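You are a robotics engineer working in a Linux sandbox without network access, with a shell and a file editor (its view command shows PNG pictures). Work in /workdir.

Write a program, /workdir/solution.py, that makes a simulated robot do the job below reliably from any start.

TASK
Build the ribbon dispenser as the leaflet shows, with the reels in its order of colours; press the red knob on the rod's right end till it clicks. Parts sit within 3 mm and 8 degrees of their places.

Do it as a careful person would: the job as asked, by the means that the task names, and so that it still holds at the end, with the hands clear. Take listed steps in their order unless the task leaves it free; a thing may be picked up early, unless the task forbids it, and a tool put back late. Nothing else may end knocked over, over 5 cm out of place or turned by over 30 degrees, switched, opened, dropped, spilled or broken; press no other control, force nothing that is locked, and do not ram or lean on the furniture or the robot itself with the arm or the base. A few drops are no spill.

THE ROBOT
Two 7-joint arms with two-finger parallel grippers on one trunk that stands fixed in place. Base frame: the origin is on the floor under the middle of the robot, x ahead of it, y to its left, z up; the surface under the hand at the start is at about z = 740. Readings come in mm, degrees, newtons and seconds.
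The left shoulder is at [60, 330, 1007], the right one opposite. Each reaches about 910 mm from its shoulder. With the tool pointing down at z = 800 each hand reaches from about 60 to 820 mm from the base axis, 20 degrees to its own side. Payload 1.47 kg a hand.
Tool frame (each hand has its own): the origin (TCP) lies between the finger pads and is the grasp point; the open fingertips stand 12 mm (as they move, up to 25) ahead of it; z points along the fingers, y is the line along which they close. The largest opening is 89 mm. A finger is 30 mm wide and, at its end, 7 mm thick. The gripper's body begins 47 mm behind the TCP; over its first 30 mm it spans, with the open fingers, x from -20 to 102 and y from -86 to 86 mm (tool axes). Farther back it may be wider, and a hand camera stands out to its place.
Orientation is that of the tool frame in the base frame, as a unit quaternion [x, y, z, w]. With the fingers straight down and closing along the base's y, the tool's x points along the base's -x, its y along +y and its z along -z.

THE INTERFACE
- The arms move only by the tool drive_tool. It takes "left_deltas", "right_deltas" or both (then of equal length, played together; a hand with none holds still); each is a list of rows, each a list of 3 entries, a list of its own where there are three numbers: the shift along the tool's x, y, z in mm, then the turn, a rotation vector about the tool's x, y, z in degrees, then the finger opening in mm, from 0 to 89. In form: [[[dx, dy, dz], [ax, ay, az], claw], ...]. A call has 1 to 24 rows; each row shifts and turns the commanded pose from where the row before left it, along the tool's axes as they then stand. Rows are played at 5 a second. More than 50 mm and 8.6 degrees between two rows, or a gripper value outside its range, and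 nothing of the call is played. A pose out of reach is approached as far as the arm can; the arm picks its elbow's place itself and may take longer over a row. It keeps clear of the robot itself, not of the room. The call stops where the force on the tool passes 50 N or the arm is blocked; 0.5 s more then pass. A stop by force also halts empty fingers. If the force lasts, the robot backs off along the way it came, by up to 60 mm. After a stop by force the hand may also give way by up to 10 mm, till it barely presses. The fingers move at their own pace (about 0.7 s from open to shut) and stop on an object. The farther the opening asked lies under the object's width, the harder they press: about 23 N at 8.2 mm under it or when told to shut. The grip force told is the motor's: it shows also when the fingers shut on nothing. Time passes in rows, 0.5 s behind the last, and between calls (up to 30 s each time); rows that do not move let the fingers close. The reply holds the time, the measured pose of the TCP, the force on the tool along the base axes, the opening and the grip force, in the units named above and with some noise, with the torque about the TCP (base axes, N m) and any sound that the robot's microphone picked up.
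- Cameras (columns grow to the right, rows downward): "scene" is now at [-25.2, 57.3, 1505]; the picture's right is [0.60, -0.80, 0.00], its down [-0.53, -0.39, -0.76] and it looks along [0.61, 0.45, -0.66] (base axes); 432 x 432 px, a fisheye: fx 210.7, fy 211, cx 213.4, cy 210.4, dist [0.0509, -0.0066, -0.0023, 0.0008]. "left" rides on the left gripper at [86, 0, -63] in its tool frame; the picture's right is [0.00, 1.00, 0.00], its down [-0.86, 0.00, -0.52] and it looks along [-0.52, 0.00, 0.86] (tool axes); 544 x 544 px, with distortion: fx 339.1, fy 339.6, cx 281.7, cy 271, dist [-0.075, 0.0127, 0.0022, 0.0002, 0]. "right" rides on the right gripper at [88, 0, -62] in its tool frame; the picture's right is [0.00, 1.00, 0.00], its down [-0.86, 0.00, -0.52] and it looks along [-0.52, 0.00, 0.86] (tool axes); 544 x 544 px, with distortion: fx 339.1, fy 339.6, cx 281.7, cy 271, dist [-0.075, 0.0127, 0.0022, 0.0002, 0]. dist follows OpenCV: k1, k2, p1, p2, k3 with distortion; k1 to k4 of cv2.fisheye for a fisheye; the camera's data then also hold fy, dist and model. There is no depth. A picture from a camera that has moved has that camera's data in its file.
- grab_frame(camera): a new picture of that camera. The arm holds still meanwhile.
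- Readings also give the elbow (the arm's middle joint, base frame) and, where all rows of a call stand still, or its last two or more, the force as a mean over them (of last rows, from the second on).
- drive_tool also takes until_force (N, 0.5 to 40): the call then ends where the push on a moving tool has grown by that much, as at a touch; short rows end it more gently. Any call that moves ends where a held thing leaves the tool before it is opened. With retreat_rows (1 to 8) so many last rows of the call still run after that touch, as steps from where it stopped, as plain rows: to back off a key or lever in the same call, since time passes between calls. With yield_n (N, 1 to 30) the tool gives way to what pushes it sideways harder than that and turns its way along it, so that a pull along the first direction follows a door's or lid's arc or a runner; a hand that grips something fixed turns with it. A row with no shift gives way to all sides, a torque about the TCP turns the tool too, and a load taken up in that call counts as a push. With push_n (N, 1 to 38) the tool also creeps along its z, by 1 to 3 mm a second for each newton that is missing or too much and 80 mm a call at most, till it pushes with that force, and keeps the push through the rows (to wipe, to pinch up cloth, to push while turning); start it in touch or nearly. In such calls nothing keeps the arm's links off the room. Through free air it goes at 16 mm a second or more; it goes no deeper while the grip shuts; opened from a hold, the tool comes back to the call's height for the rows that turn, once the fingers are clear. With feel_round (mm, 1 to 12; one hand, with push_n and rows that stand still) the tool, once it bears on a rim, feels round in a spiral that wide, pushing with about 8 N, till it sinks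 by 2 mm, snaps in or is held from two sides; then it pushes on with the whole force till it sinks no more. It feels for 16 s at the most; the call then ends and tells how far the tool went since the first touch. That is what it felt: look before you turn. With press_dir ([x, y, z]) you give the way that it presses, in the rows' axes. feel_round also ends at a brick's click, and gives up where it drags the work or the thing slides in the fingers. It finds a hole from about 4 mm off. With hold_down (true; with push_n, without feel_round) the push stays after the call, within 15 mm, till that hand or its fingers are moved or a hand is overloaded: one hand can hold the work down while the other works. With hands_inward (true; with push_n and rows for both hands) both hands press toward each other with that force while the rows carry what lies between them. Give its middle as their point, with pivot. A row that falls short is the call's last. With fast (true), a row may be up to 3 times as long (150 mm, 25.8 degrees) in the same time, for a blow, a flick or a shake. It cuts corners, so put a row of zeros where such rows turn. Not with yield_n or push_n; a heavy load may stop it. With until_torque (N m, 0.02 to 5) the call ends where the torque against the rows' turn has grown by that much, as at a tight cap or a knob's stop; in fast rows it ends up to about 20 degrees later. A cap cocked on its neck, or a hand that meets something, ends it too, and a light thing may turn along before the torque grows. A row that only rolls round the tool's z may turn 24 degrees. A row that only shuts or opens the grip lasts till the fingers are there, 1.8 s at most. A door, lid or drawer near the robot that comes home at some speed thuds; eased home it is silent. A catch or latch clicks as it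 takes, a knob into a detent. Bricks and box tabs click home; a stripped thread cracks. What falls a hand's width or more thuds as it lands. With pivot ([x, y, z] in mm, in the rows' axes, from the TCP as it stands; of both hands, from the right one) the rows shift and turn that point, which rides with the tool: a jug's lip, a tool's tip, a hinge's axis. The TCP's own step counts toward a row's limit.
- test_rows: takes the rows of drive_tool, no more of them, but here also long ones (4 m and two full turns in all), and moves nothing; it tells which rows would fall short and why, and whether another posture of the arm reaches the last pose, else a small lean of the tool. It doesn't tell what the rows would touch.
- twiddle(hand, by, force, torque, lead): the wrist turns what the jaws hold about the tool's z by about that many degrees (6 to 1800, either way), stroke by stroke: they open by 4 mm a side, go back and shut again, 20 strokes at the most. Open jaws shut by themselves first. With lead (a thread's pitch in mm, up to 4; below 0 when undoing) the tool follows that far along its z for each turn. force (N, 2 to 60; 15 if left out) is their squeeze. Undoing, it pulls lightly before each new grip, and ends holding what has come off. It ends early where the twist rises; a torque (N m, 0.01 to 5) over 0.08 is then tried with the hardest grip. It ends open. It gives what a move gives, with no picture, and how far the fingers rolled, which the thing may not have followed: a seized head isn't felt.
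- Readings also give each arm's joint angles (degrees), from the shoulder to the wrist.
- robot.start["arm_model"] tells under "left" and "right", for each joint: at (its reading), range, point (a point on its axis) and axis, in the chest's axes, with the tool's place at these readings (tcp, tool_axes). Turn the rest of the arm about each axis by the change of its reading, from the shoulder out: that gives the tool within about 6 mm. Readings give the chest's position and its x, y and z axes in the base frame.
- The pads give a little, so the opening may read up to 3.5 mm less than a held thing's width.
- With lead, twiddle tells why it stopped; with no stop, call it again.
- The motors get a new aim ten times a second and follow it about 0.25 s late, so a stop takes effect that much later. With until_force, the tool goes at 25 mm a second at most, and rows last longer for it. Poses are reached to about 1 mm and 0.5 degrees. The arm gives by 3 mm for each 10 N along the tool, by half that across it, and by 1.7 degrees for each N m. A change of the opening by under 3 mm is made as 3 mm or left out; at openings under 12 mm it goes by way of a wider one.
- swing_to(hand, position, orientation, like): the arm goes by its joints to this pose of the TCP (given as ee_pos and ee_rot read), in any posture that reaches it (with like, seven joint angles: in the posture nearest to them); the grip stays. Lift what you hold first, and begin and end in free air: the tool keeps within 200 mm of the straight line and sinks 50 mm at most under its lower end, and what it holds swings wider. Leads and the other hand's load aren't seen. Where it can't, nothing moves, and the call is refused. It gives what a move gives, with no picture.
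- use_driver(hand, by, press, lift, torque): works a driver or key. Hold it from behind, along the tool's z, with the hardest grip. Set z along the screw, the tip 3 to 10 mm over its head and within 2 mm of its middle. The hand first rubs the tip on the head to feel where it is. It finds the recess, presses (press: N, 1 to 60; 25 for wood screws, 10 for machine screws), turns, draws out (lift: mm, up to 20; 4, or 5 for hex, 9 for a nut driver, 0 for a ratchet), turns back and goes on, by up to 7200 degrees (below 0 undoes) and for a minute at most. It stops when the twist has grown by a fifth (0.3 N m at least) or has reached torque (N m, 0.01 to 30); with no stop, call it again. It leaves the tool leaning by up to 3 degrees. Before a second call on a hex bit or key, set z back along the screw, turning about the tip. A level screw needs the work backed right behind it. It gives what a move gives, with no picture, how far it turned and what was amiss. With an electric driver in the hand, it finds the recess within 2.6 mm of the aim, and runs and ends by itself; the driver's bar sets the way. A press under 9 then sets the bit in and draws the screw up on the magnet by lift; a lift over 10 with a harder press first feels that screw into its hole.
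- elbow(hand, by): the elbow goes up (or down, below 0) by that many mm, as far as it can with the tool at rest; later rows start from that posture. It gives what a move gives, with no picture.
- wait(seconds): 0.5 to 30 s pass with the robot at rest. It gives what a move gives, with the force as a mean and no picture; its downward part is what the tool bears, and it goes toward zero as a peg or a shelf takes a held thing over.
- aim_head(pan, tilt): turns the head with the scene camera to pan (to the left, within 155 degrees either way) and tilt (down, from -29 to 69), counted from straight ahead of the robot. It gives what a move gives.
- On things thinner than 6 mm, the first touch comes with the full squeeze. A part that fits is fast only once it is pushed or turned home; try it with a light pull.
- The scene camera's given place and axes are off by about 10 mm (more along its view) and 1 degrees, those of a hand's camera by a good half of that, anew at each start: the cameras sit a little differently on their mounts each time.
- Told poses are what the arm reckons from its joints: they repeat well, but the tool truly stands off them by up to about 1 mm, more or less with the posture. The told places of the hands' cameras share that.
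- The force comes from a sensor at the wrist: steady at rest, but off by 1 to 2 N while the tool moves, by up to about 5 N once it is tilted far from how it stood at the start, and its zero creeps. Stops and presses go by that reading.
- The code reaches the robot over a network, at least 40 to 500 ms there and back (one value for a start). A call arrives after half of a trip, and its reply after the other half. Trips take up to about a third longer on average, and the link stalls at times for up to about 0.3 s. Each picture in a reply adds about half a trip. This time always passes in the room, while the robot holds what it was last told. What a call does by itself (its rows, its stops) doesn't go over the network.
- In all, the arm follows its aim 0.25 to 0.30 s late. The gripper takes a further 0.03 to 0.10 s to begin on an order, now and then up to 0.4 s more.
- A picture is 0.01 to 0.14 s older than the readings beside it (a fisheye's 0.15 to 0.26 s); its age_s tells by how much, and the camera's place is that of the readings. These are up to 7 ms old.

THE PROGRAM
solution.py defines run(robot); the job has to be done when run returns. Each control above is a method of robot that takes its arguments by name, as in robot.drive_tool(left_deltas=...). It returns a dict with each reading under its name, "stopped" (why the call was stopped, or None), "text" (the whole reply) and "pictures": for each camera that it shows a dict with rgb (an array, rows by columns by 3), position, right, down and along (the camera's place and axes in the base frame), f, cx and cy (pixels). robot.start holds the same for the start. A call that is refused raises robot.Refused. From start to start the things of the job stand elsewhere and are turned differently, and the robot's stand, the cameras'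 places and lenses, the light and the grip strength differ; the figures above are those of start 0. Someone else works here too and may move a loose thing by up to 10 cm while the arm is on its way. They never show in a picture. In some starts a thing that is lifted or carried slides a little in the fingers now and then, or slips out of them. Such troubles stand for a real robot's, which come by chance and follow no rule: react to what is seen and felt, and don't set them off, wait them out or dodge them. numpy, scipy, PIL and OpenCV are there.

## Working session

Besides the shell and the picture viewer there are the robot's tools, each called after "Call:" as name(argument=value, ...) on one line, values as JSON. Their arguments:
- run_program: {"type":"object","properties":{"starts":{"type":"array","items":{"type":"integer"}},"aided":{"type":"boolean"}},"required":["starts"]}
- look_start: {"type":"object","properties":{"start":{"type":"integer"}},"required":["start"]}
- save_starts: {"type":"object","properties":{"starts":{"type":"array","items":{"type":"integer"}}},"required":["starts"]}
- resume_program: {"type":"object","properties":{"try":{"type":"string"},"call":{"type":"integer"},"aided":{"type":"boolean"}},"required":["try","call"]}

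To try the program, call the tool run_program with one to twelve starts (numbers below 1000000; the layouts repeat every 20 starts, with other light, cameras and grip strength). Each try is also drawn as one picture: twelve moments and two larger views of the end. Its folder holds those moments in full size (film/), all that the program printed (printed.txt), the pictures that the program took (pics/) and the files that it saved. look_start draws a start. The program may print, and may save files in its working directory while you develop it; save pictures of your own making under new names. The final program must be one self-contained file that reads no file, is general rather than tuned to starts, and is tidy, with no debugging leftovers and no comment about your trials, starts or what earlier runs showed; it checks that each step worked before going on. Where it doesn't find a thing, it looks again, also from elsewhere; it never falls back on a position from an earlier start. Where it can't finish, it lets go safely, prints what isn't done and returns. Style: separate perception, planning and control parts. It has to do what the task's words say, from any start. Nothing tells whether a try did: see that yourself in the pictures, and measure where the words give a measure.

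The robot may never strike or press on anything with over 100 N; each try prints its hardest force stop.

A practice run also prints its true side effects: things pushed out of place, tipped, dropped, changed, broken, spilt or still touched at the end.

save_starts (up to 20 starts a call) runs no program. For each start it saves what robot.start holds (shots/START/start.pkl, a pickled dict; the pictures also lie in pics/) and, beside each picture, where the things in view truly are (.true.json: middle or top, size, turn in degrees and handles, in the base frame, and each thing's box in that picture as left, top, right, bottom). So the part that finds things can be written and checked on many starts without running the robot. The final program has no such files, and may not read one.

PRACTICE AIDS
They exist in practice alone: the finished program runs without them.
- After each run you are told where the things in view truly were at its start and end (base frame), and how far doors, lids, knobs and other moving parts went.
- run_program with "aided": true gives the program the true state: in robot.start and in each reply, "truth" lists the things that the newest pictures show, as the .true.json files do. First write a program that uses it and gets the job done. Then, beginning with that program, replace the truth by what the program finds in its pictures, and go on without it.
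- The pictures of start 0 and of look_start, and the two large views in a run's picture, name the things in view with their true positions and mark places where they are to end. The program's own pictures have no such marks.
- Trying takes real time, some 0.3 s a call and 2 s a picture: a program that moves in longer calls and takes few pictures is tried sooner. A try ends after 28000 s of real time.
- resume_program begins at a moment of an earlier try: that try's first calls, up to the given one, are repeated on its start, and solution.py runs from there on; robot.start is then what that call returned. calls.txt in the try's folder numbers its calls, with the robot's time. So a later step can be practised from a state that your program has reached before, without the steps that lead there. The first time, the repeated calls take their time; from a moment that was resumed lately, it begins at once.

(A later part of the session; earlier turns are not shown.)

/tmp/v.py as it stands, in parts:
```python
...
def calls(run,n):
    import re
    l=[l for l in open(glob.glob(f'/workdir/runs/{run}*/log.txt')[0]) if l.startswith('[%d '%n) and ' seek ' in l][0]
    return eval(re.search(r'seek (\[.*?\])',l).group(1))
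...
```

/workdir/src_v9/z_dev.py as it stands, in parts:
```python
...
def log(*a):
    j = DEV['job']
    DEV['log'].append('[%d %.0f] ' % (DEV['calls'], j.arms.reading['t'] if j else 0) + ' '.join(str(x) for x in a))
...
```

Call:
run_program(starts=[142,143,144,145,146,147,148,149,150,151,152,153], aided=true)

```text
start 142: the program ran to its end; ended at 1057 s after 482 calls; force stops 0; side effects: none; picture: runs/033_start142/film.png
truly, at the start (base frame, mm): dispenser board middle [480.0, -6.0, 750.0], turned 52.0 degrees; end cheek middle [293.0, -220.0, 771.0], turned -9.0 degrees; reel divider middle [257.0, -199.0, 771.0], turned -9.0 degrees; reel divider middle [333.0, -211.0, 771.0], turned -9.0 degrees; reel divider middle [370.0, -217.0, 771.0], turned -9.0 degrees; reel divider middle [445.0, -228.0, 771.0], turned -9.0 degrees; end cheek middle [405.0, -237.0, 771.0], turned -9.0 degrees; ribbon reel middle [520.0, 202.0, 778.0], turned -10.0 degrees; ribbon reel middle [360.0, 229.0, 778.0], turned 170.0 degrees; ribbon reel middle [573.0, 193.0, 778.0], turned 170.0 degrees; ribbon reel middle [467.0, 211.0, 778.0], turned 170.0 degrees; ribbon reel middle [414.0, 220.0, 778.0], turned 170.0 degrees; reel rod middle [320.0, 5.0, 764.0], turned -170.0 degrees; guide bar middle [257.0, -9.0, 764.0], turned -170.0 degrees; rod knob middle [289.0, -3.0, 759.0], turned -170.0 degrees; upright holder middle [351.0, -214.0, 747.0], turned -9.0 degrees
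truly, at the end (base frame, mm): dispenser board middle [480.0, -6.0, 750.0], turned -90.0 degrees; end cheek middle [476.0, -84.0, 771.0], turned -90.0 degrees; reel divider middle [492.0, 40.0, 771.0], turned -90.0 degrees; reel divider middle [492.0, 9.0, 771.0], turned -90.0 degrees; reel divider middle [492.0, -22.0, 771.0], turned -90.0 degrees; reel divider middle [491.0, -53.0, 771.0], turned -90.0 degrees; end cheek middle [477.0, 71.0, 771.0], turned -90.0 degrees; ribbon reel middle [492.0, 56.0, 784.0], turned 180.0 degrees; ribbon reel middle [492.0, 25.0, 784.0], turned 180.0 degrees; ribbon reel middle [491.0, -7.0, 784.0], turned 0.0 degrees; ribbon reel middle [491.0, -38.0, 784.0], turned 1.0 degrees; ribbon reel middle [491.0, -69.0, 784.0], turned 180.0 degrees; reel rod middle [491.0, -4.0, 784.0], turned 180.0 degrees; guide bar middle [449.0, -7.0, 767.0], turned 0.0 degrees; rod knob middle [491.0, -98.0, 784.0], turned -178.0 degrees; bobbin middle [302.0, -470.0, 759.0], turned 90.0 degrees
truly, parts that move: teal mailer lid turns from 90 (shut) to 0 (open) degrees: -0 at the start, -0 to -0 on the way, -0 at the end; teal mailer right inner wall turns from 90 (shut) to 0 (open) degrees: -0 at the start, -0 to -0 on the way, -0 at the end; teal mailer right lid wing turns from 90 (shut) to 0 (open) degrees: 0 at the start, 0 to 0 on the way, 0 at the end
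[482 1057] end real 1479 cpu 175

start 143: the program ran to its end; ended at 988 s after 513 calls; force stops 0; side effects: none; picture: runs/033_start143/film.png
truly, at the start (base frame, mm): dispenser board middle [534.0, 140.0, 750.0], turned -179.0 degrees; end cheek middle [406.0, -115.0, 771.0], turned -19.0 degrees; reel divider middle [375.0, -88.0, 771.0], turned -19.0 degrees; reel divider middle [447.0, -113.0, 771.0], turned -19.0 degrees; reel divider middle [483.0, -125.0, 771.0], turned -19.0 degrees; reel divider middle [555.0, -149.0, 771.0], turned -19.0 degrees; end cheek middle [514.0, -151.0, 771.0], turned -19.0 degrees; ribbon reel middle [541.0, 306.0, 778.0], turned 17.0 degrees; ribbon reel middle [386.0, 258.0, 778.0], turned -163.0 degrees; ribbon reel middle [593.0, 322.0, 778.0], turned -163.0 degrees; ribbon reel middle [490.0, 290.0, 778.0], turned -163.0 degrees; ribbon reel middle [438.0, 274.0, 778.0], turned -163.0 degrees; reel rod middle [388.0, 86.0, 764.0], turned 168.0 degrees; guide bar middle [325.0, 97.0, 764.0], turned 168.0 degrees; rod knob middle [356.0, 90.0, 759.0], turned 168.0 degrees; upright holder middle [465.0, -119.0, 747.0], turned -19.0 degrees
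truly, at the end (base frame, mm): dispenser board middle [504.0, 120.0, 750.0], turned -90.0 degrees; end cheek middle [500.0, 43.0, 771.0], turned -90.0 degrees; reel divider middle [515.0, 167.0, 771.0], turned 90.0 degrees; reel divider middle [515.0, 136.0, 771.0], turned -90.0 degrees; reel divider middle [515.0, 105.0, 771.0], turned -90.0 degrees; reel divider middle [515.0, 74.0, 771.0], turned -90.0 degrees; end cheek middle [500.0, 198.0, 771.0], turned -90.0 degrees; ribbon reel middle [515.0, 181.0, 784.0], turned -180.0 degrees; ribbon reel middle [515.0, 151.0, 784.0], turned 0.0 degrees; ribbon reel middle [515.0, 120.0, 784.0], turned 0.0 degrees; ribbon reel middle [515.0, 89.0, 784.0], turned 180.0 degrees; ribbon reel middle [515.0, 58.0, 784.0], turned -180.0 degrees; reel rod middle [515.0, 123.0, 784.0], turned 180.0 degrees; guide bar middle [473.0, 121.0, 767.0], turned 0.0 degrees; rod knob middle [514.0, 29.0, 783.0], turned 0.0 degrees; bobbin middle [352.0, -370.0, 759.0], turned 90.0 degrees
truly, parts that move: teal mailer right back ear turns from 90 (shut) to 0 (open) degrees: 0 at the start, 0 to 0 on the way, 0 at the end; teal mailer right lid wing turns from 90 (shut) to 0 (open) degrees: 0 at the start, 0 to 0 on the way, 0 at the end
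[513 988] end real 1527 cpu 197

start 144: the program ran to its end; ended at 859 s after 475 calls; force stops 0; side effects: none; picture: runs/033_start144/film.png
truly, at the start (base frame, mm): dispenser board middle [490.0, 156.0, 750.0], turned -28.0 degrees; end cheek middle [315.0, -103.0, 771.0], turned 3.0 degrees; reel divider middle [277.0, -90.0, 771.0], turned 3.0 degrees; reel divider middle [353.0, -86.0, 771.0], turned 3.0 degrees; reel divider middle [391.0, -84.0, 771.0], turned 3.0 degrees; reel divider middle [466.0, -80.0, 771.0], turned 3.0 degrees; end cheek middle [429.0, -97.0, 771.0], turned 3.0 degrees; ribbon reel middle [480.0, 335.0, 778.0], turned -18.0 degrees; ribbon reel middle [325.0, 384.0, 778.0], turned 163.0 degrees; ribbon reel middle [531.0, 319.0, 778.0], turned 162.0 degrees; ribbon reel middle [428.0, 351.0, 778.0], turned 162.0 degrees; ribbon reel middle [377.0, 367.0, 778.0], turned 162.0 degrees; reel rod middle [311.0, 121.0, 764.0], turned -170.0 degrees; guide bar middle [248.0, 107.0, 764.0], turned -170.0 degrees; rod knob middle [280.0, 112.0, 759.0], turned -170.0 degrees; upright holder middle [372.0, -85.0, 747.0], turned 3.0 degrees
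truly, at the end (base frame, mm): dispenser board middle [477.0, 138.0, 750.0], turned -90.0 degrees; end cheek middle [473.0, 60.0, 771.0], turned -90.0 degrees; reel divider middle [488.0, 184.0, 771.0], turned 90.0 degrees; reel divider middle [488.0, 153.0, 771.0], turned -90.0 degrees; reel divider middle [488.0, 122.0, 771.0], turned -90.0 degrees; reel divider middle [488.0, 91.0, 771.0], turned -90.0 degrees; end cheek middle [473.0, 215.0, 771.0], turned -90.0 degrees; ribbon reel middle [488.0, 198.0, 784.0], turned 180.0 degrees; ribbon reel middle [488.0, 168.0, 784.0], turned 180.0 degrees; ribbon reel middle [488.0, 137.0, 784.0], turned -15.0 degrees; ribbon reel middle [488.0, 107.0, 784.0], turned 0.0 degrees; ribbon reel middle [488.0, 76.0, 784.0], turned 180.0 degrees; reel rod middle [488.0, 140.0, 783.0], turned 180.0 degrees; guide bar middle [446.0, 139.0, 767.0], turned 0.0 degrees; rod knob middle [487.0, 46.0, 783.0], turned 177.0 degrees; teal mailer right wall top middle [347.0, 518.0, 741.0], turned to -0.0 degrees (shut 90.0, open 0.0)
truly, parts that move: teal mailer right inner wall turns from 90 (shut) to 0 (open) degrees: -0 at the start, -0 to -0 on the way, -0 at the end; teal mailer right lid wing turns from 90 (shut) to 0 (open) degrees: 0 at the start, 0 to 0 on the way, 0 at the end; teal mailer right wall top turns from 90 (shut) to 0 (open) degrees: -0 at the start, -0 to -0 on the way, -0 at the end
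[475 859] end real 1357 cpu 170

start 145: the program ran to its end; ended at 869 s after 498 calls; force stops 0; side effects: none; picture: runs/033_start145/film.png
truly, at the start (base frame, mm): dispenser board middle [496.0, 69.0, 750.0], turned 84.0 degrees; end cheek middle [400.0, -172.0, 771.0], turned -6.0 degrees; reel divider middle [364.0, -153.0, 771.0], turned -6.0 degrees; reel divider middle [440.0, -161.0, 771.0], turned -6.0 degrees; reel divider middle [478.0, -166.0, 771.0], turned -6.0 degrees; reel divider middle [553.0, -174.0, 771.0], turned -6.0 degrees; end cheek middle [514.0, -185.0, 771.0], turned -6.0 degrees; ribbon reel middle [508.0, 214.0, 778.0], turned -4.0 degrees; ribbon reel middle [347.0, 226.0, 778.0], turned 176.0 degrees; ribbon reel middle [562.0, 210.0, 778.0], turned 176.0 degrees; ribbon reel middle [455.0, 218.0, 778.0], turned 176.0 degrees; ribbon reel middle [401.0, 222.0, 778.0], turned 176.0 degrees; reel rod middle [381.0, 17.0, 764.0], turned -170.0 degrees; guide bar middle [319.0, 2.0, 764.0], turned -170.0 degrees; rod knob middle [350.0, 8.0, 759.0], turned -169.0 degrees; reel holder middle [455.0, 218.0, 747.0], turned -4.0 degrees
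truly, at the end (base frame, mm): dispenser board middle [497.0, 69.0, 750.0], turned -90.0 degrees; end cheek middle [493.0, -8.0, 771.0], turned -90.0 degrees; reel divider middle [509.0, 116.0, 771.0], turned -90.0 degrees; reel divider middle [508.0, 85.0, 771.0], turned -90.0 degrees; reel divider middle [508.0, 53.0, 771.0], turned -90.0 degrees; reel divider middle [508.0, 23.0, 771.0], turned -90.0 degrees; end cheek middle [494.0, 147.0, 771.0], turned -90.0 degrees; ribbon reel middle [508.0, 131.0, 784.0], turned 180.0 degrees; ribbon reel middle [508.0, 99.0, 784.0], turned 180.0 degrees; ribbon reel middle [508.0, 69.0, 784.0], turned 1.0 degrees; ribbon reel middle [508.0, 39.0, 784.0], turned 0.0 degrees; ribbon reel middle [508.0, 8.0, 784.0], turned 180.0 degrees; reel rod middle [508.0, 72.0, 783.0], turned 179.0 degrees; guide bar middle [466.0, 71.0, 767.0], turned 0.0 degrees; rod knob middle [507.0, -22.0, 783.0], turned 179.0 degrees; bobbin middle [352.0, -420.0, 759.0], turned 90.0 degrees
truly, parts that move: teal mailer right inner wall turns from 90 (shut) to 0 (open) degrees: -0 at the start, -0 to -0 on the way, -0 at the end; teal mailer right back ear turns from 90 (shut) to 0 (open) degrees: 0 at the start, 0 to 0 on the way, 0 at the end
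[498 869] end real 1348 cpu 184

start 146: the program ran to its end; ended at 890 s after 481 calls; force stops 0; side effects: none; picture: runs/033_start146/film.png
truly, at the start (base frame, mm): dispenser board middle [645.0, 24.0, 750.0], turned -74.0 degrees; end cheek middle [475.0, -171.0, 771.0], turned -15.0 degrees; reel divider middle [442.0, -147.0, 771.0], turned -15.0 degrees; reel divider middle [515.0, -166.0, 771.0], turned -15.0 degrees; reel divider middle [552.0, -176.0, 771.0], turned -15.0 degrees; reel divider middle [625.0, -196.0, 771.0], turned -15.0 degrees; end cheek middle [585.0, -201.0, 771.0], turned -15.0 degrees; ribbon reel middle [616.0, 226.0, 778.0], turned 0.0 degrees; ribbon reel middle [454.0, 227.0, 778.0], turned 180.0 degrees; ribbon reel middle [670.0, 226.0, 778.0], turned 180.0 degrees; ribbon reel middle [562.0, 226.0, 778.0], turned 180.0 degrees; ribbon reel middle [508.0, 227.0, 778.0], turned 180.0 degrees; reel rod middle [526.0, 56.0, 764.0], turned -172.0 degrees; guide bar middle [463.0, 44.0, 764.0], turned -172.0 degrees; rod knob middle [495.0, 48.0, 759.0], turned -172.0 degrees; upright holder middle [534.0, -171.0, 747.0], turned -15.0 degrees
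truly, at the end (base frame, mm): dispenser board middle [616.0, 23.0, 750.0], turned -90.0 degrees; end cheek middle [612.0, -55.0, 771.0], turned -90.0 degrees; reel divider middle [627.0, 69.0, 771.0], turned 90.0 degrees; reel divider middle [627.0, 38.0, 771.0], turned -90.0 degrees; reel divider middle [627.0, 7.0, 771.0], turned -90.0 degrees; reel divider middle [627.0, -24.0, 771.0], turned -90.0 degrees; end cheek middle [612.0, 100.0, 771.0], turned -90.0 degrees; ribbon reel middle [627.0, 85.0, 784.0], turned 180.0 degrees; ribbon reel middle [627.0, 54.0, 784.0], turned -2.0 degrees; ribbon reel middle [627.0, 22.0, 784.0], turned 0.0 degrees; ribbon reel middle [627.0, -7.0, 784.0], turned 0.0 degrees; ribbon reel middle [627.0, -39.0, 784.0], turned 0.0 degrees; reel rod middle [627.0, 25.0, 783.0], turned 180.0 degrees; guide bar middle [585.0, 24.0, 767.0], turned 0.0 degrees; rod knob middle [627.0, -69.0, 783.0], turned 3.0 degrees; bobbin middle [452.0, -420.0, 759.0], turned 90.0 degrees
[481 890] end real 1384 cpu 184

start 147: the program ran to its end; ended at 896 s after 496 calls; force stops 0; side effects: none; picture: runs/033_start147/film.png
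truly, at the start (base frame, mm): dispenser board middle [470.0, -11.0, 750.0], turned 60.0 degrees; end cheek middle [320.0, -192.0, 771.0], turned -6.0 degrees; reel divider middle [284.0, -173.0, 771.0], turned -6.0 degrees; reel divider middle [360.0, -180.0, 771.0], turned -6.0 degrees; reel divider middle [398.0, -184.0, 771.0], turned -6.0 degrees; reel divider middle [473.0, -192.0, 771.0], turned -6.0 degrees; end cheek middle [434.0, -203.0, 771.0], turned -6.0 degrees; ribbon reel middle [431.0, 149.0, 778.0], turned -4.0 degrees; ribbon reel middle [269.0, 161.0, 778.0], turned 176.0 degrees; ribbon reel middle [485.0, 145.0, 778.0], turned 176.0 degrees; ribbon reel middle [377.0, 153.0, 778.0], turned 176.0 degrees; ribbon reel middle [323.0, 157.0, 778.0], turned 176.0 degrees; reel rod middle [332.0, 0.0, 764.0], turned -178.0 degrees; guide bar middle [268.0, -5.0, 764.0], turned -178.0 degrees; rod knob middle [300.0, -4.0, 759.0], turned -178.0 degrees; reel holder middle [377.0, 153.0, 747.0], turned -4.0 degrees
truly, at the end (base frame, mm): dispenser board middle [472.0, -14.0, 750.0], turned -90.0 degrees; end cheek middle [469.0, -92.0, 771.0], turned -90.0 degrees; reel divider middle [483.0, 32.0, 771.0], turned -89.0 degrees; reel divider middle [483.0, 1.0, 771.0], turned -90.0 degrees; reel divider middle [483.0, -30.0, 771.0], turned -90.0 degrees; reel divider middle [483.0, -61.0, 771.0], turned -90.0 degrees; end cheek middle [467.0, 63.0, 771.0], turned -89.0 degrees; ribbon reel middle [482.0, 47.0, 784.0], turned -180.0 degrees; ribbon reel middle [482.0, 16.0, 784.0], turned -180.0 degrees; ribbon reel middle [483.0, -15.0, 784.0], turned 1.0 degrees; ribbon reel middle [483.0, -45.0, 784.0], turned -1.0 degrees; ribbon reel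 middle [483.0, -76.0, 784.0], turned -180.0 degrees; reel rod middle [482.0, -12.0, 783.0], turned -179.0 degrees; guide bar middle [440.0, -15.0, 767.0], turned 1.0 degrees; rod knob middle [483.0, -106.0, 783.0], turned 180.0 degrees; bobbin middle [302.0, -470.0, 759.0], turned 90.0 degrees
truly, parts that move: teal mailer lid turns from 90 (shut) to 0 (open) degrees: -0 at the start, -0 to -0 on the way, -0 at the end; teal mailer right inner wall turns from 90 (shut) to 0 (open) degrees: -0 at the start, -0 to -0 on the way, -0 at the end; teal mailer right back ear turns from 90 (shut) to 0 (open) degrees: 0 at the start, 0 to 0 on the way, 0 at the end; teal mailer right outer wall turns from 90 (shut) to 0 (open) degrees: -0 at the start, -0 to -0 on the way, -0 at the end; teal mailer right lid wing turns from 90 (shut) to 0 (open) degrees: 0 at the start, 0 to 0 on the way, 0 at the end
[496 896] end real 1394 cpu 186

start 148: the program ran to its end; ended at 858 s after 472 calls; force stops 0; side effects: none; picture: runs/033_start148/film.png
truly, at the start (base frame, mm): dispenser board middle [539.0, -49.0, 750.0], turned -99.0 degrees; end cheek middle [440.0, -252.0, 771.0], turned -11.0 degrees; reel divider middle [406.0, -230.0, 771.0], turned -11.0 degrees; reel divider middle [480.0, -245.0, 771.0], turned -11.0 degrees; reel divider middle [518.0, -252.0, 771.0], turned -11.0 degrees; reel divider middle [592.0, -267.0, 771.0], turned -11.0 degrees; end cheek middle [552.0, -275.0, 771.0], turned -11.0 degrees; ribbon reel middle [529.0, 128.0, 778.0], turned -10.0 degrees; ribbon reel middle [369.0, 156.0, 778.0], turned 170.0 degrees; ribbon reel middle [582.0, 119.0, 778.0], turned 170.0 degrees; ribbon reel middle [476.0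, 137.0, 778.0], turned 170.0 degrees; ribbon reel middle [423.0, 146.0, 778.0], turned 170.0 degrees; reel rod middle [372.0, -47.0, 764.0], turned 178.0 degrees; guide bar middle [308.0, -48.0, 764.0], turned 178.0 degrees; rod knob middle [340.0, -49.0, 759.0], turned 178.0 degrees; upright holder middle [499.0, -249.0, 747.0], turned -11.0 degrees
truly, at the end (base frame, mm): dispenser board middle [539.0, -48.0, 750.0], turned -99.0 degrees; end cheek middle [523.0, -123.0, 771.0], turned -100.0 degrees; reel divider middle [558.0, -4.0, 771.0], turned -99.0 degrees; reel divider middle [553.0, -34.0, 771.0], turned -99.0 degrees; reel divider middle [548.0, -65.0, 771.0], turned -99.0 degrees; reel divider middle [543.0, -95.0, 771.0], turned -99.0 degrees; end cheek middle [548.0, 30.0, 771.0], turned -100.0 degrees; ribbon reel middle [560.0, 11.0, 784.0], turned 171.0 degrees; ribbon reel middle [555.0, -19.0, 784.0], turned -9.0 degrees; ribbon reel middle [550.0, -50.0, 784.0], turned 163.0 degrees; ribbon reel middle [545.0, -81.0, 784.0], turned -9.0 degrees; ribbon reel middle [540.0, -111.0, 784.0], turned -9.0 degrees; reel rod middle [550.0, -47.0, 784.0], turned 171.0 degrees; guide bar middle [509.0, -42.0, 767.0], turned -9.0 degrees; rod knob middle [535.0, -139.0, 784.0], turned -8.0 degrees; bobbin middle [352.0, -520.0, 759.0], turned 90.0 degrees
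truly, parts that move: teal mailer back wall turns from 90 (shut) to 0 (open) degrees: -0 at the start, -0 to -0 on the way, -0 at the end; teal mailer right wall top turns from 90 (shut) to 0 (open) degrees: -0 at the start, -0 to -0 on the way, -0 at the end; teal mailer right inner wall turns from 90 (shut) to 0 (open) degrees: -0 at the start, -0 to -0 on the way, -0 at the end; teal mailer right lid wing turns from 90 (shut) to 0 (open) degrees: 0 at the start, 0 to 0 on the way, 0 at the end
[472 858] end real 1295 cpu 170

start 149: the program ran to its end; ended at 979 s after 497 calls; force stops 0; side effects: none; picture: runs/033_start149/film.png
truly, at the start (base frame, mm): dispenser board middle [479.0, 35.0, 750.0], turned 161.0 degrees; end cheek middle [414.0, -195.0, 771.0], turned -5.0 degrees; reel divider middle [377.0, -177.0, 771.0], turned -5.0 degrees; reel divider middle [453.0, -184.0, 771.0], turned -5.0 degrees; reel divider middle [491.0, -187.0, 771.0], turned -5.0 degrees; reel divider middle [567.0, -194.0, 771.0], turned -5.0 degrees; end cheek middle [527.0, -205.0, 771.0], turned -5.0 degrees; ribbon reel middle [455.0, 178.0, 778.0], turned -14.0 degrees; ribbon reel middle [297.0, 217.0, 778.0], turned 166.0 degrees; ribbon reel middle [507.0, 164.0, 778.0], turned 166.0 degrees; ribbon reel middle [402.0, 191.0, 778.0], turned 166.0 degrees; ribbon reel middle [350.0, 204.0, 778.0], turned 166.0 degrees; reel rod middle [328.0, -25.0, 764.0], turned -168.0 degrees; guide bar middle [266.0, -41.0, 764.0], turned -168.0 degrees; rod knob middle [297.0, -34.0, 759.0], turned -168.0 degrees; reel holder middle [402.0, 191.0, 747.0], turned -14.0 degrees
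truly, at the end (base frame, mm): dispenser board middle [478.0, 16.0, 750.0], turned -89.0 degrees; end cheek middle [475.0, -62.0, 771.0], turned -89.0 degrees; reel divider middle [489.0, 62.0, 771.0], turned -89.0 degrees; reel divider middle [489.0, 32.0, 771.0], turned -89.0 degrees; reel divider middle [490.0, 1.0, 771.0], turned -89.0 degrees; reel divider middle [490.0, -30.0, 771.0], turned -89.0 degrees; end cheek middle [473.0, 94.0, 771.0], turned -89.0 degrees; ribbon reel middle [488.0, 77.0, 784.0], turned -179.0 degrees; ribbon reel middle [489.0, 47.0, 784.0], turned 1.0 degrees; ribbon reel middle [489.0, 16.0, 784.0], turned 158.0 degrees; ribbon reel middle [490.0, -15.0, 784.0], turned -179.0 degrees; ribbon reel middle [490.0, -45.0, 784.0], turned -179.0 degrees; reel rod middle [489.0, 19.0, 784.0], turned -179.0 degrees; guide bar middle [447.0, 16.0, 767.0], turned 0.0 degrees; rod knob middle [490.0, -75.0, 783.0], turned 178.0 degrees; bobbin middle [302.0, -470.0, 759.0], turned 90.0 degrees
truly, parts that move: teal mailer right inner wall turns from 90 (shut) to 0 (open) degrees: -0 at the start, -0 to -0 on the way, -0 at the end; teal mailer right back ear turns from 90 (shut) to 0 (open) degrees: 0 at the start, 0 to 0 on the way, 0 at the end; teal mailer right lid wing turns from 90 (shut) to 0 (open) degrees: 0 at the start, 0 to 0 on the way, 0 at the end
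[497 979] end real 1411 cpu 172

start 150: the program ran to its end; ended at 928 s after 482 calls; force stops 0; side effects: none; picture: runs/033_start150/film.png
truly, at the start (base frame, mm): dispenser board middle [652.0, 121.0, 750.0], turned -95.0 degrees; end cheek middle [577.0, -79.0, 771.0], turned -14.0 degrees; reel divider middle [544.0, -55.0, 771.0], turned -14.0 degrees; reel divider middle [618.0, -74.0, 771.0], turned -14.0 degrees; reel divider middle [655.0, -83.0, 771.0], turned -14.0 degrees; reel divider middle [728.0, -101.0, 771.0], turned -14.0 degrees; end cheek middle [688.0, -107.0, 771.0], turned -14.0 degrees; ribbon reel middle [607.0, 354.0, 778.0], turned 3.0 degrees; ribbon reel middle [445.0, 345.0, 778.0], turned -177.0 degrees; ribbon reel middle [661.0, 357.0, 778.0], turned -177.0 degrees; ribbon reel middle [553.0, 351.0, 778.0], turned -177.0 degrees; ribbon reel middle [499.0, 348.0, 778.0], turned -177.0 degrees; reel rod middle [481.0, 157.0, 764.0], turned -180.0 degrees; guide bar middle [417.0, 154.0, 764.0], turned -180.0 degrees; rod knob middle [449.0, 154.0, 759.0], turned -180.0 degrees; upright holder middle [636.0, -78.0, 747.0], turned -14.0 degrees
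truly, at the end (base frame, mm): dispenser board middle [592.0, 102.0, 750.0], turned -66.0 degrees; end cheek middle [620.0, 30.0, 771.0], turned -65.0 degrees; reel divider middle [583.0, 149.0, 771.0], turned 114.0 degrees; reel divider middle [595.0, 121.0, 771.0], turned 114.0 degrees; reel divider middle [608.0, 92.0, 771.0], turned -66.0 degrees; reel divider middle [621.0, 64.0, 771.0], turned -66.0 degrees; end cheek middle [556.0, 171.0, 771.0], turned -66.0 degrees; ribbon reel middle [577.0, 162.0, 784.0], turned -156.0 degrees; ribbon reel middle [589.0, 134.0, 784.0], turned -156.0 degrees; ribbon reel middle [602.0, 105.0, 784.0], turned 25.0 degrees; ribbon reel middle [614.0, 79.0, 784.0], turned 23.0 degrees; ribbon reel middle [627.0, 50.0, 784.0], turned -156.0 degrees; reel rod middle [600.0, 109.0, 783.0], turned -156.0 degrees; guide bar middle [564.0, 88.0, 767.0], turned 24.0 degrees; rod knob middle [639.0, 23.0, 783.0], turned 25.0 degrees; thimble middle [442.0, -440.0, 751.0], turned 90.0 degrees
[482 928] end real 1414 cpu 176

start 151: the program ran to its end; ended at 869 s after 483 calls; force stops 0; side effects: none; picture: runs/033_start151/film.png
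truly, at the start (base frame, mm): dispenser board middle [588.0, -108.0, 750.0], turned 28.0 degrees; end cheek middle [482.0, -301.0, 771.0], turned 7.0 degrees; reel divider middle [442.0, -291.0, 771.0], turned 7.0 degrees; reel divider middle [518.0, -282.0, 771.0], turned 7.0 degrees; reel divider middle [555.0, -277.0, 771.0], turned 7.0 degrees; reel divider middle [631.0, -267.0, 771.0], turned 7.0 degrees; end cheek middle [595.0, -287.0, 771.0], turned 7.0 degrees; ribbon reel middle [595.0, 146.0, 778.0], turned -7.0 degrees; ribbon reel middle [435.0, 166.0, 778.0], turned 173.0 degrees; ribbon reel middle [649.0, 139.0, 778.0], turned 173.0 degrees; ribbon reel middle [542.0, 152.0, 778.0], turned 173.0 degrees; ribbon reel middle [488.0, 159.0, 778.0], turned 173.0 degrees; reel rod middle [443.0, -49.0, 764.0], turned -175.0 degrees; guide bar middle [380.0, -57.0, 764.0], turned -175.0 degrees; rod knob middle [411.0, -54.0, 759.0], turned -175.0 degrees; upright holder middle [536.0, -279.0, 747.0], turned 7.0 degrees
truly, at the end (base frame, mm): dispenser board middle [545.0, -68.0, 750.0], turned -90.0 degrees; end cheek middle [541.0, -146.0, 771.0], turned -90.0 degrees; reel divider middle [556.0, -22.0, 771.0], turned -90.0 degrees; reel divider middle [556.0, -53.0, 771.0], turned -90.0 degrees; reel divider middle [556.0, -84.0, 771.0], turned -90.0 degrees; reel divider middle [556.0, -115.0, 771.0], turned -90.0 degrees; end cheek middle [541.0, 9.0, 771.0], turned -90.0 degrees; ribbon reel middle [556.0, -8.0, 784.0], turned -180.0 degrees; ribbon reel middle [556.0, -39.0, 784.0], turned -180.0 degrees; ribbon reel middle [556.0, -69.0, 784.0], turned 180.0 degrees; ribbon reel middle [556.0, -99.0, 784.0], turned 0.0 degrees; ribbon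 reel middle [556.0, -130.0, 784.0], turned 0.0 degrees; reel rod middle [556.0, -66.0, 784.0], turned -180.0 degrees; guide bar middle [514.0, -68.0, 767.0], turned 0.0 degrees; rod knob middle [556.0, -160.0, 783.0], turned 146.0 degrees; teal mailer front wall middle [373.0, 455.0, 741.0], turned to 0.0 degrees (shut 90.0, open 0.0)
truly, parts that move: teal mailer right wall top turns from 90 (shut) to 0 (open) degrees: -0 at the start, -0 to -0 on the way, -0 at the end; teal mailer right inner wall turns from 90 (shut) to 0 (open) degrees: -0 at the start, -0 to -0 on the way, -0 at the end; teal mailer front wall turns from 90 (shut) to 0 (open) degrees: 0 at the start, 0 to 0 on the way, 0 at the end
[483 869] end real 1398 cpu 193

start 152: the program ran to its end; ended at 820 s after 462 calls; force stops 0; side effects: none; picture: runs/033_start152/film.png
truly, at the start (base frame, mm): dispenser board middle [543.0, 75.0, 750.0], turned -79.0 degrees; end cheek middle [452.0, -154.0, 771.0], turned 22.0 degrees; reel divider middle [411.0, -155.0, 771.0], turned 22.0 degrees; reel divider middle [482.0, -126.0, 771.0], turned 22.0 degrees; reel divider middle [517.0, -112.0, 771.0], turned 22.0 degrees; reel divider middle [588.0, -84.0, 771.0], turned 22.0 degrees; end cheek middle [558.0, -112.0, 771.0], turned 22.0 degrees; ribbon reel middle [529.0, 277.0, 778.0], turned -5.0 degrees; ribbon reel middle [368.0, 291.0, 778.0], turned 175.0 degrees; ribbon reel middle [583.0, 272.0, 778.0], turned 175.0 degrees; ribbon reel middle [475.0, 282.0, 778.0], turned 175.0 degrees; ribbon reel middle [422.0, 286.0, 778.0], turned 175.0 degrees; reel rod middle [420.0, 105.0, 764.0], turned 175.0 degrees; guide bar middle [356.0, 108.0, 764.0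], turned 175.0 degrees; rod knob middle [388.0, 105.0, 759.0], turned 175.0 degrees; upright holder middle [499.0, -119.0, 747.0], turned 22.0 degrees
truly, at the end (base frame, mm): dispenser board middle [544.0, 75.0, 750.0], turned -79.0 degrees; end cheek middle [555.0, -2.0, 771.0], turned -79.0 degrees; reel divider middle [547.0, 123.0, 771.0], turned -79.0 degrees; reel divider middle [553.0, 92.0, 771.0], turned -79.0 degrees; reel divider middle [558.0, 62.0, 771.0], turned -79.0 degrees; reel divider middle [564.0, 32.0, 771.0], turned -79.0 degrees; end cheek middle [526.0, 151.0, 771.0], turned -79.0 degrees; ribbon reel middle [544.0, 138.0, 784.0], turned -169.0 degrees; ribbon reel middle [550.0, 106.0, 784.0], turned -170.0 degrees; ribbon reel middle [555.0, 77.0, 784.0], turned 158.0 degrees; ribbon reel middle [561.0, 47.0, 784.0], turned 11.0 degrees; ribbon reel middle [567.0, 16.0, 784.0], turned -169.0 degrees; reel rod middle [554.0, 79.0, 784.0], turned -169.0 degrees; guide bar middle [514.0, 69.0, 767.0], turned 11.0 degrees; rod knob middle [572.0, -13.0, 784.0], turned -170.0 degrees; bobbin middle [402.0, -370.0, 759.0], turned 90.0 degrees
[462 820] end real 1315 cpu 177

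start 153: the program ran to its end; ended at 848 s after 472 calls; force stops 0; side effects: none; picture: runs/033_start153/film.png
truly, at the start (base frame, mm): dispenser board middle [503.0, 47.0, 750.0], turned -88.0 degrees; end cheek middle [380.0, -161.0, 771.0], turned -7.0 degrees; reel divider middle [344.0, -141.0, 771.0], turned -7.0 degrees; reel divider middle [419.0, -151.0, 771.0], turned -7.0 degrees; reel divider middle [457.0, -155.0, 771.0], turned -7.0 degrees; reel divider middle [533.0, -164.0, 771.0], turned -7.0 degrees; end cheek middle [493.0, -175.0, 771.0], turned -7.0 degrees; ribbon reel middle [448.0, 234.0, 778.0], turned 7.0 degrees; ribbon reel middle [288.0, 215.0, 778.0], turned -173.0 degrees; ribbon reel middle [502.0, 240.0, 778.0], turned -173.0 degrees; ribbon reel middle [395.0, 228.0, 778.0], turned -173.0 degrees; ribbon reel middle [341.0, 221.0, 778.0], turned -173.0 degrees; reel rod middle [325.0, 13.0, 764.0], turned -165.0 degrees; guide bar middle [264.0, -7.0, 764.0], turned -165.0 degrees; rod knob middle [295.0, 2.0, 759.0], turned -165.0 degrees; upright holder middle [438.0, -153.0, 747.0], turned -7.0 degrees
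truly, at the end (base frame, mm): dispenser board middle [503.0, 47.0, 750.0], turned -88.0 degrees; end cheek middle [501.0, -30.0, 771.0], turned -89.0 degrees; reel divider middle [513.0, 94.0, 771.0], turned -88.0 degrees; reel divider middle [514.0, 63.0, 771.0], turned -88.0 degrees; reel divider middle [515.0, 32.0, 771.0], turned -88.0 degrees; reel divider middle [516.0, 1.0, 771.0], turned -89.0 degrees; end cheek middle [497.0, 125.0, 771.0], turned -89.0 degrees; ribbon reel middle [512.0, 108.0, 784.0], turned -178.0 degrees; ribbon reel middle [513.0, 79.0, 784.0], turned -178.0 degrees; ribbon reel middle [514.0, 46.0, 784.0], turned 180.0 degrees; ribbon reel middle [515.0, 17.0, 784.0], turned -178.0 degrees; ribbon reel middle [516.0, -14.0, 784.0], turned -178.0 degrees; reel rod middle [514.0, 50.0, 783.0], turned -178.0 degrees; guide bar middle [472.0, 47.0, 767.0], turned 1.0 degrees; rod knob middle [517.0, -44.0, 783.0], turned 6.0 degrees; bobbin middle [302.0, -420.0, 759.0], turned 90.0 degrees
truly, parts that move: teal mailer right inner wall turns from 90 (shut) to 0 (open) degrees: -0 at the start, -0 to -0 on the way, -0 at the end; teal mailer right lid wing turns from 90 (shut) to 0 (open) degrees: 0 at the start, 0 to 0 on the way, 0 at the end; teal mailer right back ear turns from 90 (shut) to 0 (open) degrees: 0 at the start, 0 to 0 on the way, 0 at the end
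[472 848] end real 1352 cpu 163
```

```bash
cd /workdir; cat > dev/stat.sh <<'E'
for r in /workdir/runs/$1_*; do echo "${r##*/} $(tail -1 $r/calls.txt | cut -d' ' -f1) slips:$(grep -cE 'SLIP' $r/log.txt) swing:$(grep -cE 'SWING' $r/log.txt) handon:$(grep -c '== hand_on' $r/log.txt) recover:$(grep -c '== recover' $r/log.txt) search:$(grep -c '== search' $r/log.txt) false:$(grep -cE '(sees|gauge|follow).*False' $r/log.txt) recon:$(grep -c RECONC $r/log.txt) rodgauges:$(grep -c 'gauge.* rod ' $r/log.txt) knobgauges:$(grep -c 'gauge.* knob ' $r/log.txt) gauges:$(grep -c '] gauge' $r/log.txt) squeezes:$(grep -c '  both' $r/log.txt)"; done
E
sh dev/stat.sh 032; sh dev/stat.sh 033
```

```text
032_start130 484 slips:0 swing:0 handon:0 recover:0 search:0 false:0 recon:0 rodgauges:1 knobgauges:1 gauges:14 squeezes:4
032_start131 488 slips:0 swing:0 handon:0 recover:0 search:0 false:0 recon:0 rodgauges:1 knobgauges:1 gauges:14 squeezes:4
032_start132 453 slips:0 swing:0 handon:0 recover:0 search:0 false:1 recon:0 rodgauges:1 knobgauges:1 gauges:14 squeezes:4
032_start133 454 slips:0 swing:0 handon:0 recover:0 search:0 false:0 recon:0 rodgauges:1 knobgauges:1 gauges:14 squeezes:4
032_start134 515 slips:0 swing:0 handon:0 recover:0 search:0 false:0 recon:0 rodgauges:2 knobgauges:1 gauges:17 squeezes:4
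032_start135 483 slips:0 swing:0 handon:0 recover:0 search:0 false:0 recon:0 rodgauges:1 knobgauges:1 gauges:14 squeezes:4
032_start136 485 slips:0 swing:0 handon:0 recover:0 search:0 false:0 recon:8 rodgauges:1 knobgauges:1 gauges:15 squeezes:4
032_start137 506 slips:0 swing:0 handon:0 recover:0 search:0 false:0 recon:10 rodgauges:1 knobgauges:1 gauges:15 squeezes:4
032_start138 475 slips:0 swing:0 handon:0 recover:0 search:0 false:0 recon:1 rodgauges:2 knobgauges:1 gauges:15 squeezes:4
032_start139 500 slips:0 swing:0 handon:0 recover:0 search:1 false:4 recon:0 rodgauges:1 knobgauges:1 gauges:14 squeezes:4
032_start140 488 slips:0 swing:0 handon:0 recover:0 search:0 false:0 recon:3 rodgauges:1 knobgauges:1 gauges:14 squeezes:4
032_start141 455 slips:0 swing:0 handon:0 recover:0 search:0 false:0 recon:0 rodgauges:1 knobgauges:1 gauges:14 squeezes:4
033_start142 482 slips:0 swing:0 handon:0 recover:0 search:0 false:0 recon:1 rodgauges:1 knobgauges:1 gauges:14 squeezes:4
033_start143 513 slips:0 swing:0 handon:0 recover:0 search:1 false:3 recon:0 rodgauges:1 knobgauges:1 gauges:14 squeezes:3
033_start144 475 slips:0 swing:0 handon:0 recover:0 search:0 false:0 recon:0 rodgauges:1 knobgauges:1 gauges:14 squeezes:4
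033_start145 498 slips:0 swing:0 handon:0 recover:0 search:0 false:0 recon:0 rodgauges:1 knobgauges:1 gauges:14 squeezes:4
033_start146 481 slips:0 swing:0 handon:0 recover:0 search:0 false:0 recon:1 rodgauges:1 knobgauges:1 gauges:14 squeezes:4
033_start147 496 slips:1 swing:0 handon:0 recover:1 search:1 false:0 recon:0 rodgauges:1 knobgauges:1 gauges:15 squeezes:4
033_start148 472 slips:0 swing:0 handon:0 recover:0 search:0 false:0 recon:0 rodgauges:1 knobgauges:1 gauges:14 squeezes:4
033_start149 497 slips:0 swing:0 handon:0 recover:0 search:0 false:0 recon:0 rodgauges:1 knobgauges:1 gauges:14 squeezes:4
033_start150 482 slips:0 swing:0 handon:0 recover:0 search:0 false:1 recon:0 rodgauges:1 knobgauges:1 gauges:14 squeezes:4
033_start151 483 slips:0 swing:0 handon:0 recover:0 search:0 false:0 recon:0 rodgauges:1 knobgauges:1 gauges:15 squeezes:4
033_start152 462 slips:0 swing:0 handon:0 recover:0 search:0 false:0 recon:0 rodgauges:1 knobgauges:1 gauges:14 squeezes:4
033_start153 472 slips:0 swing:0 handon:0 recover:0 search:0 false:0 recon:0 rodgauges:1 knobgauges:1 gauges:14 squeezes:4
```

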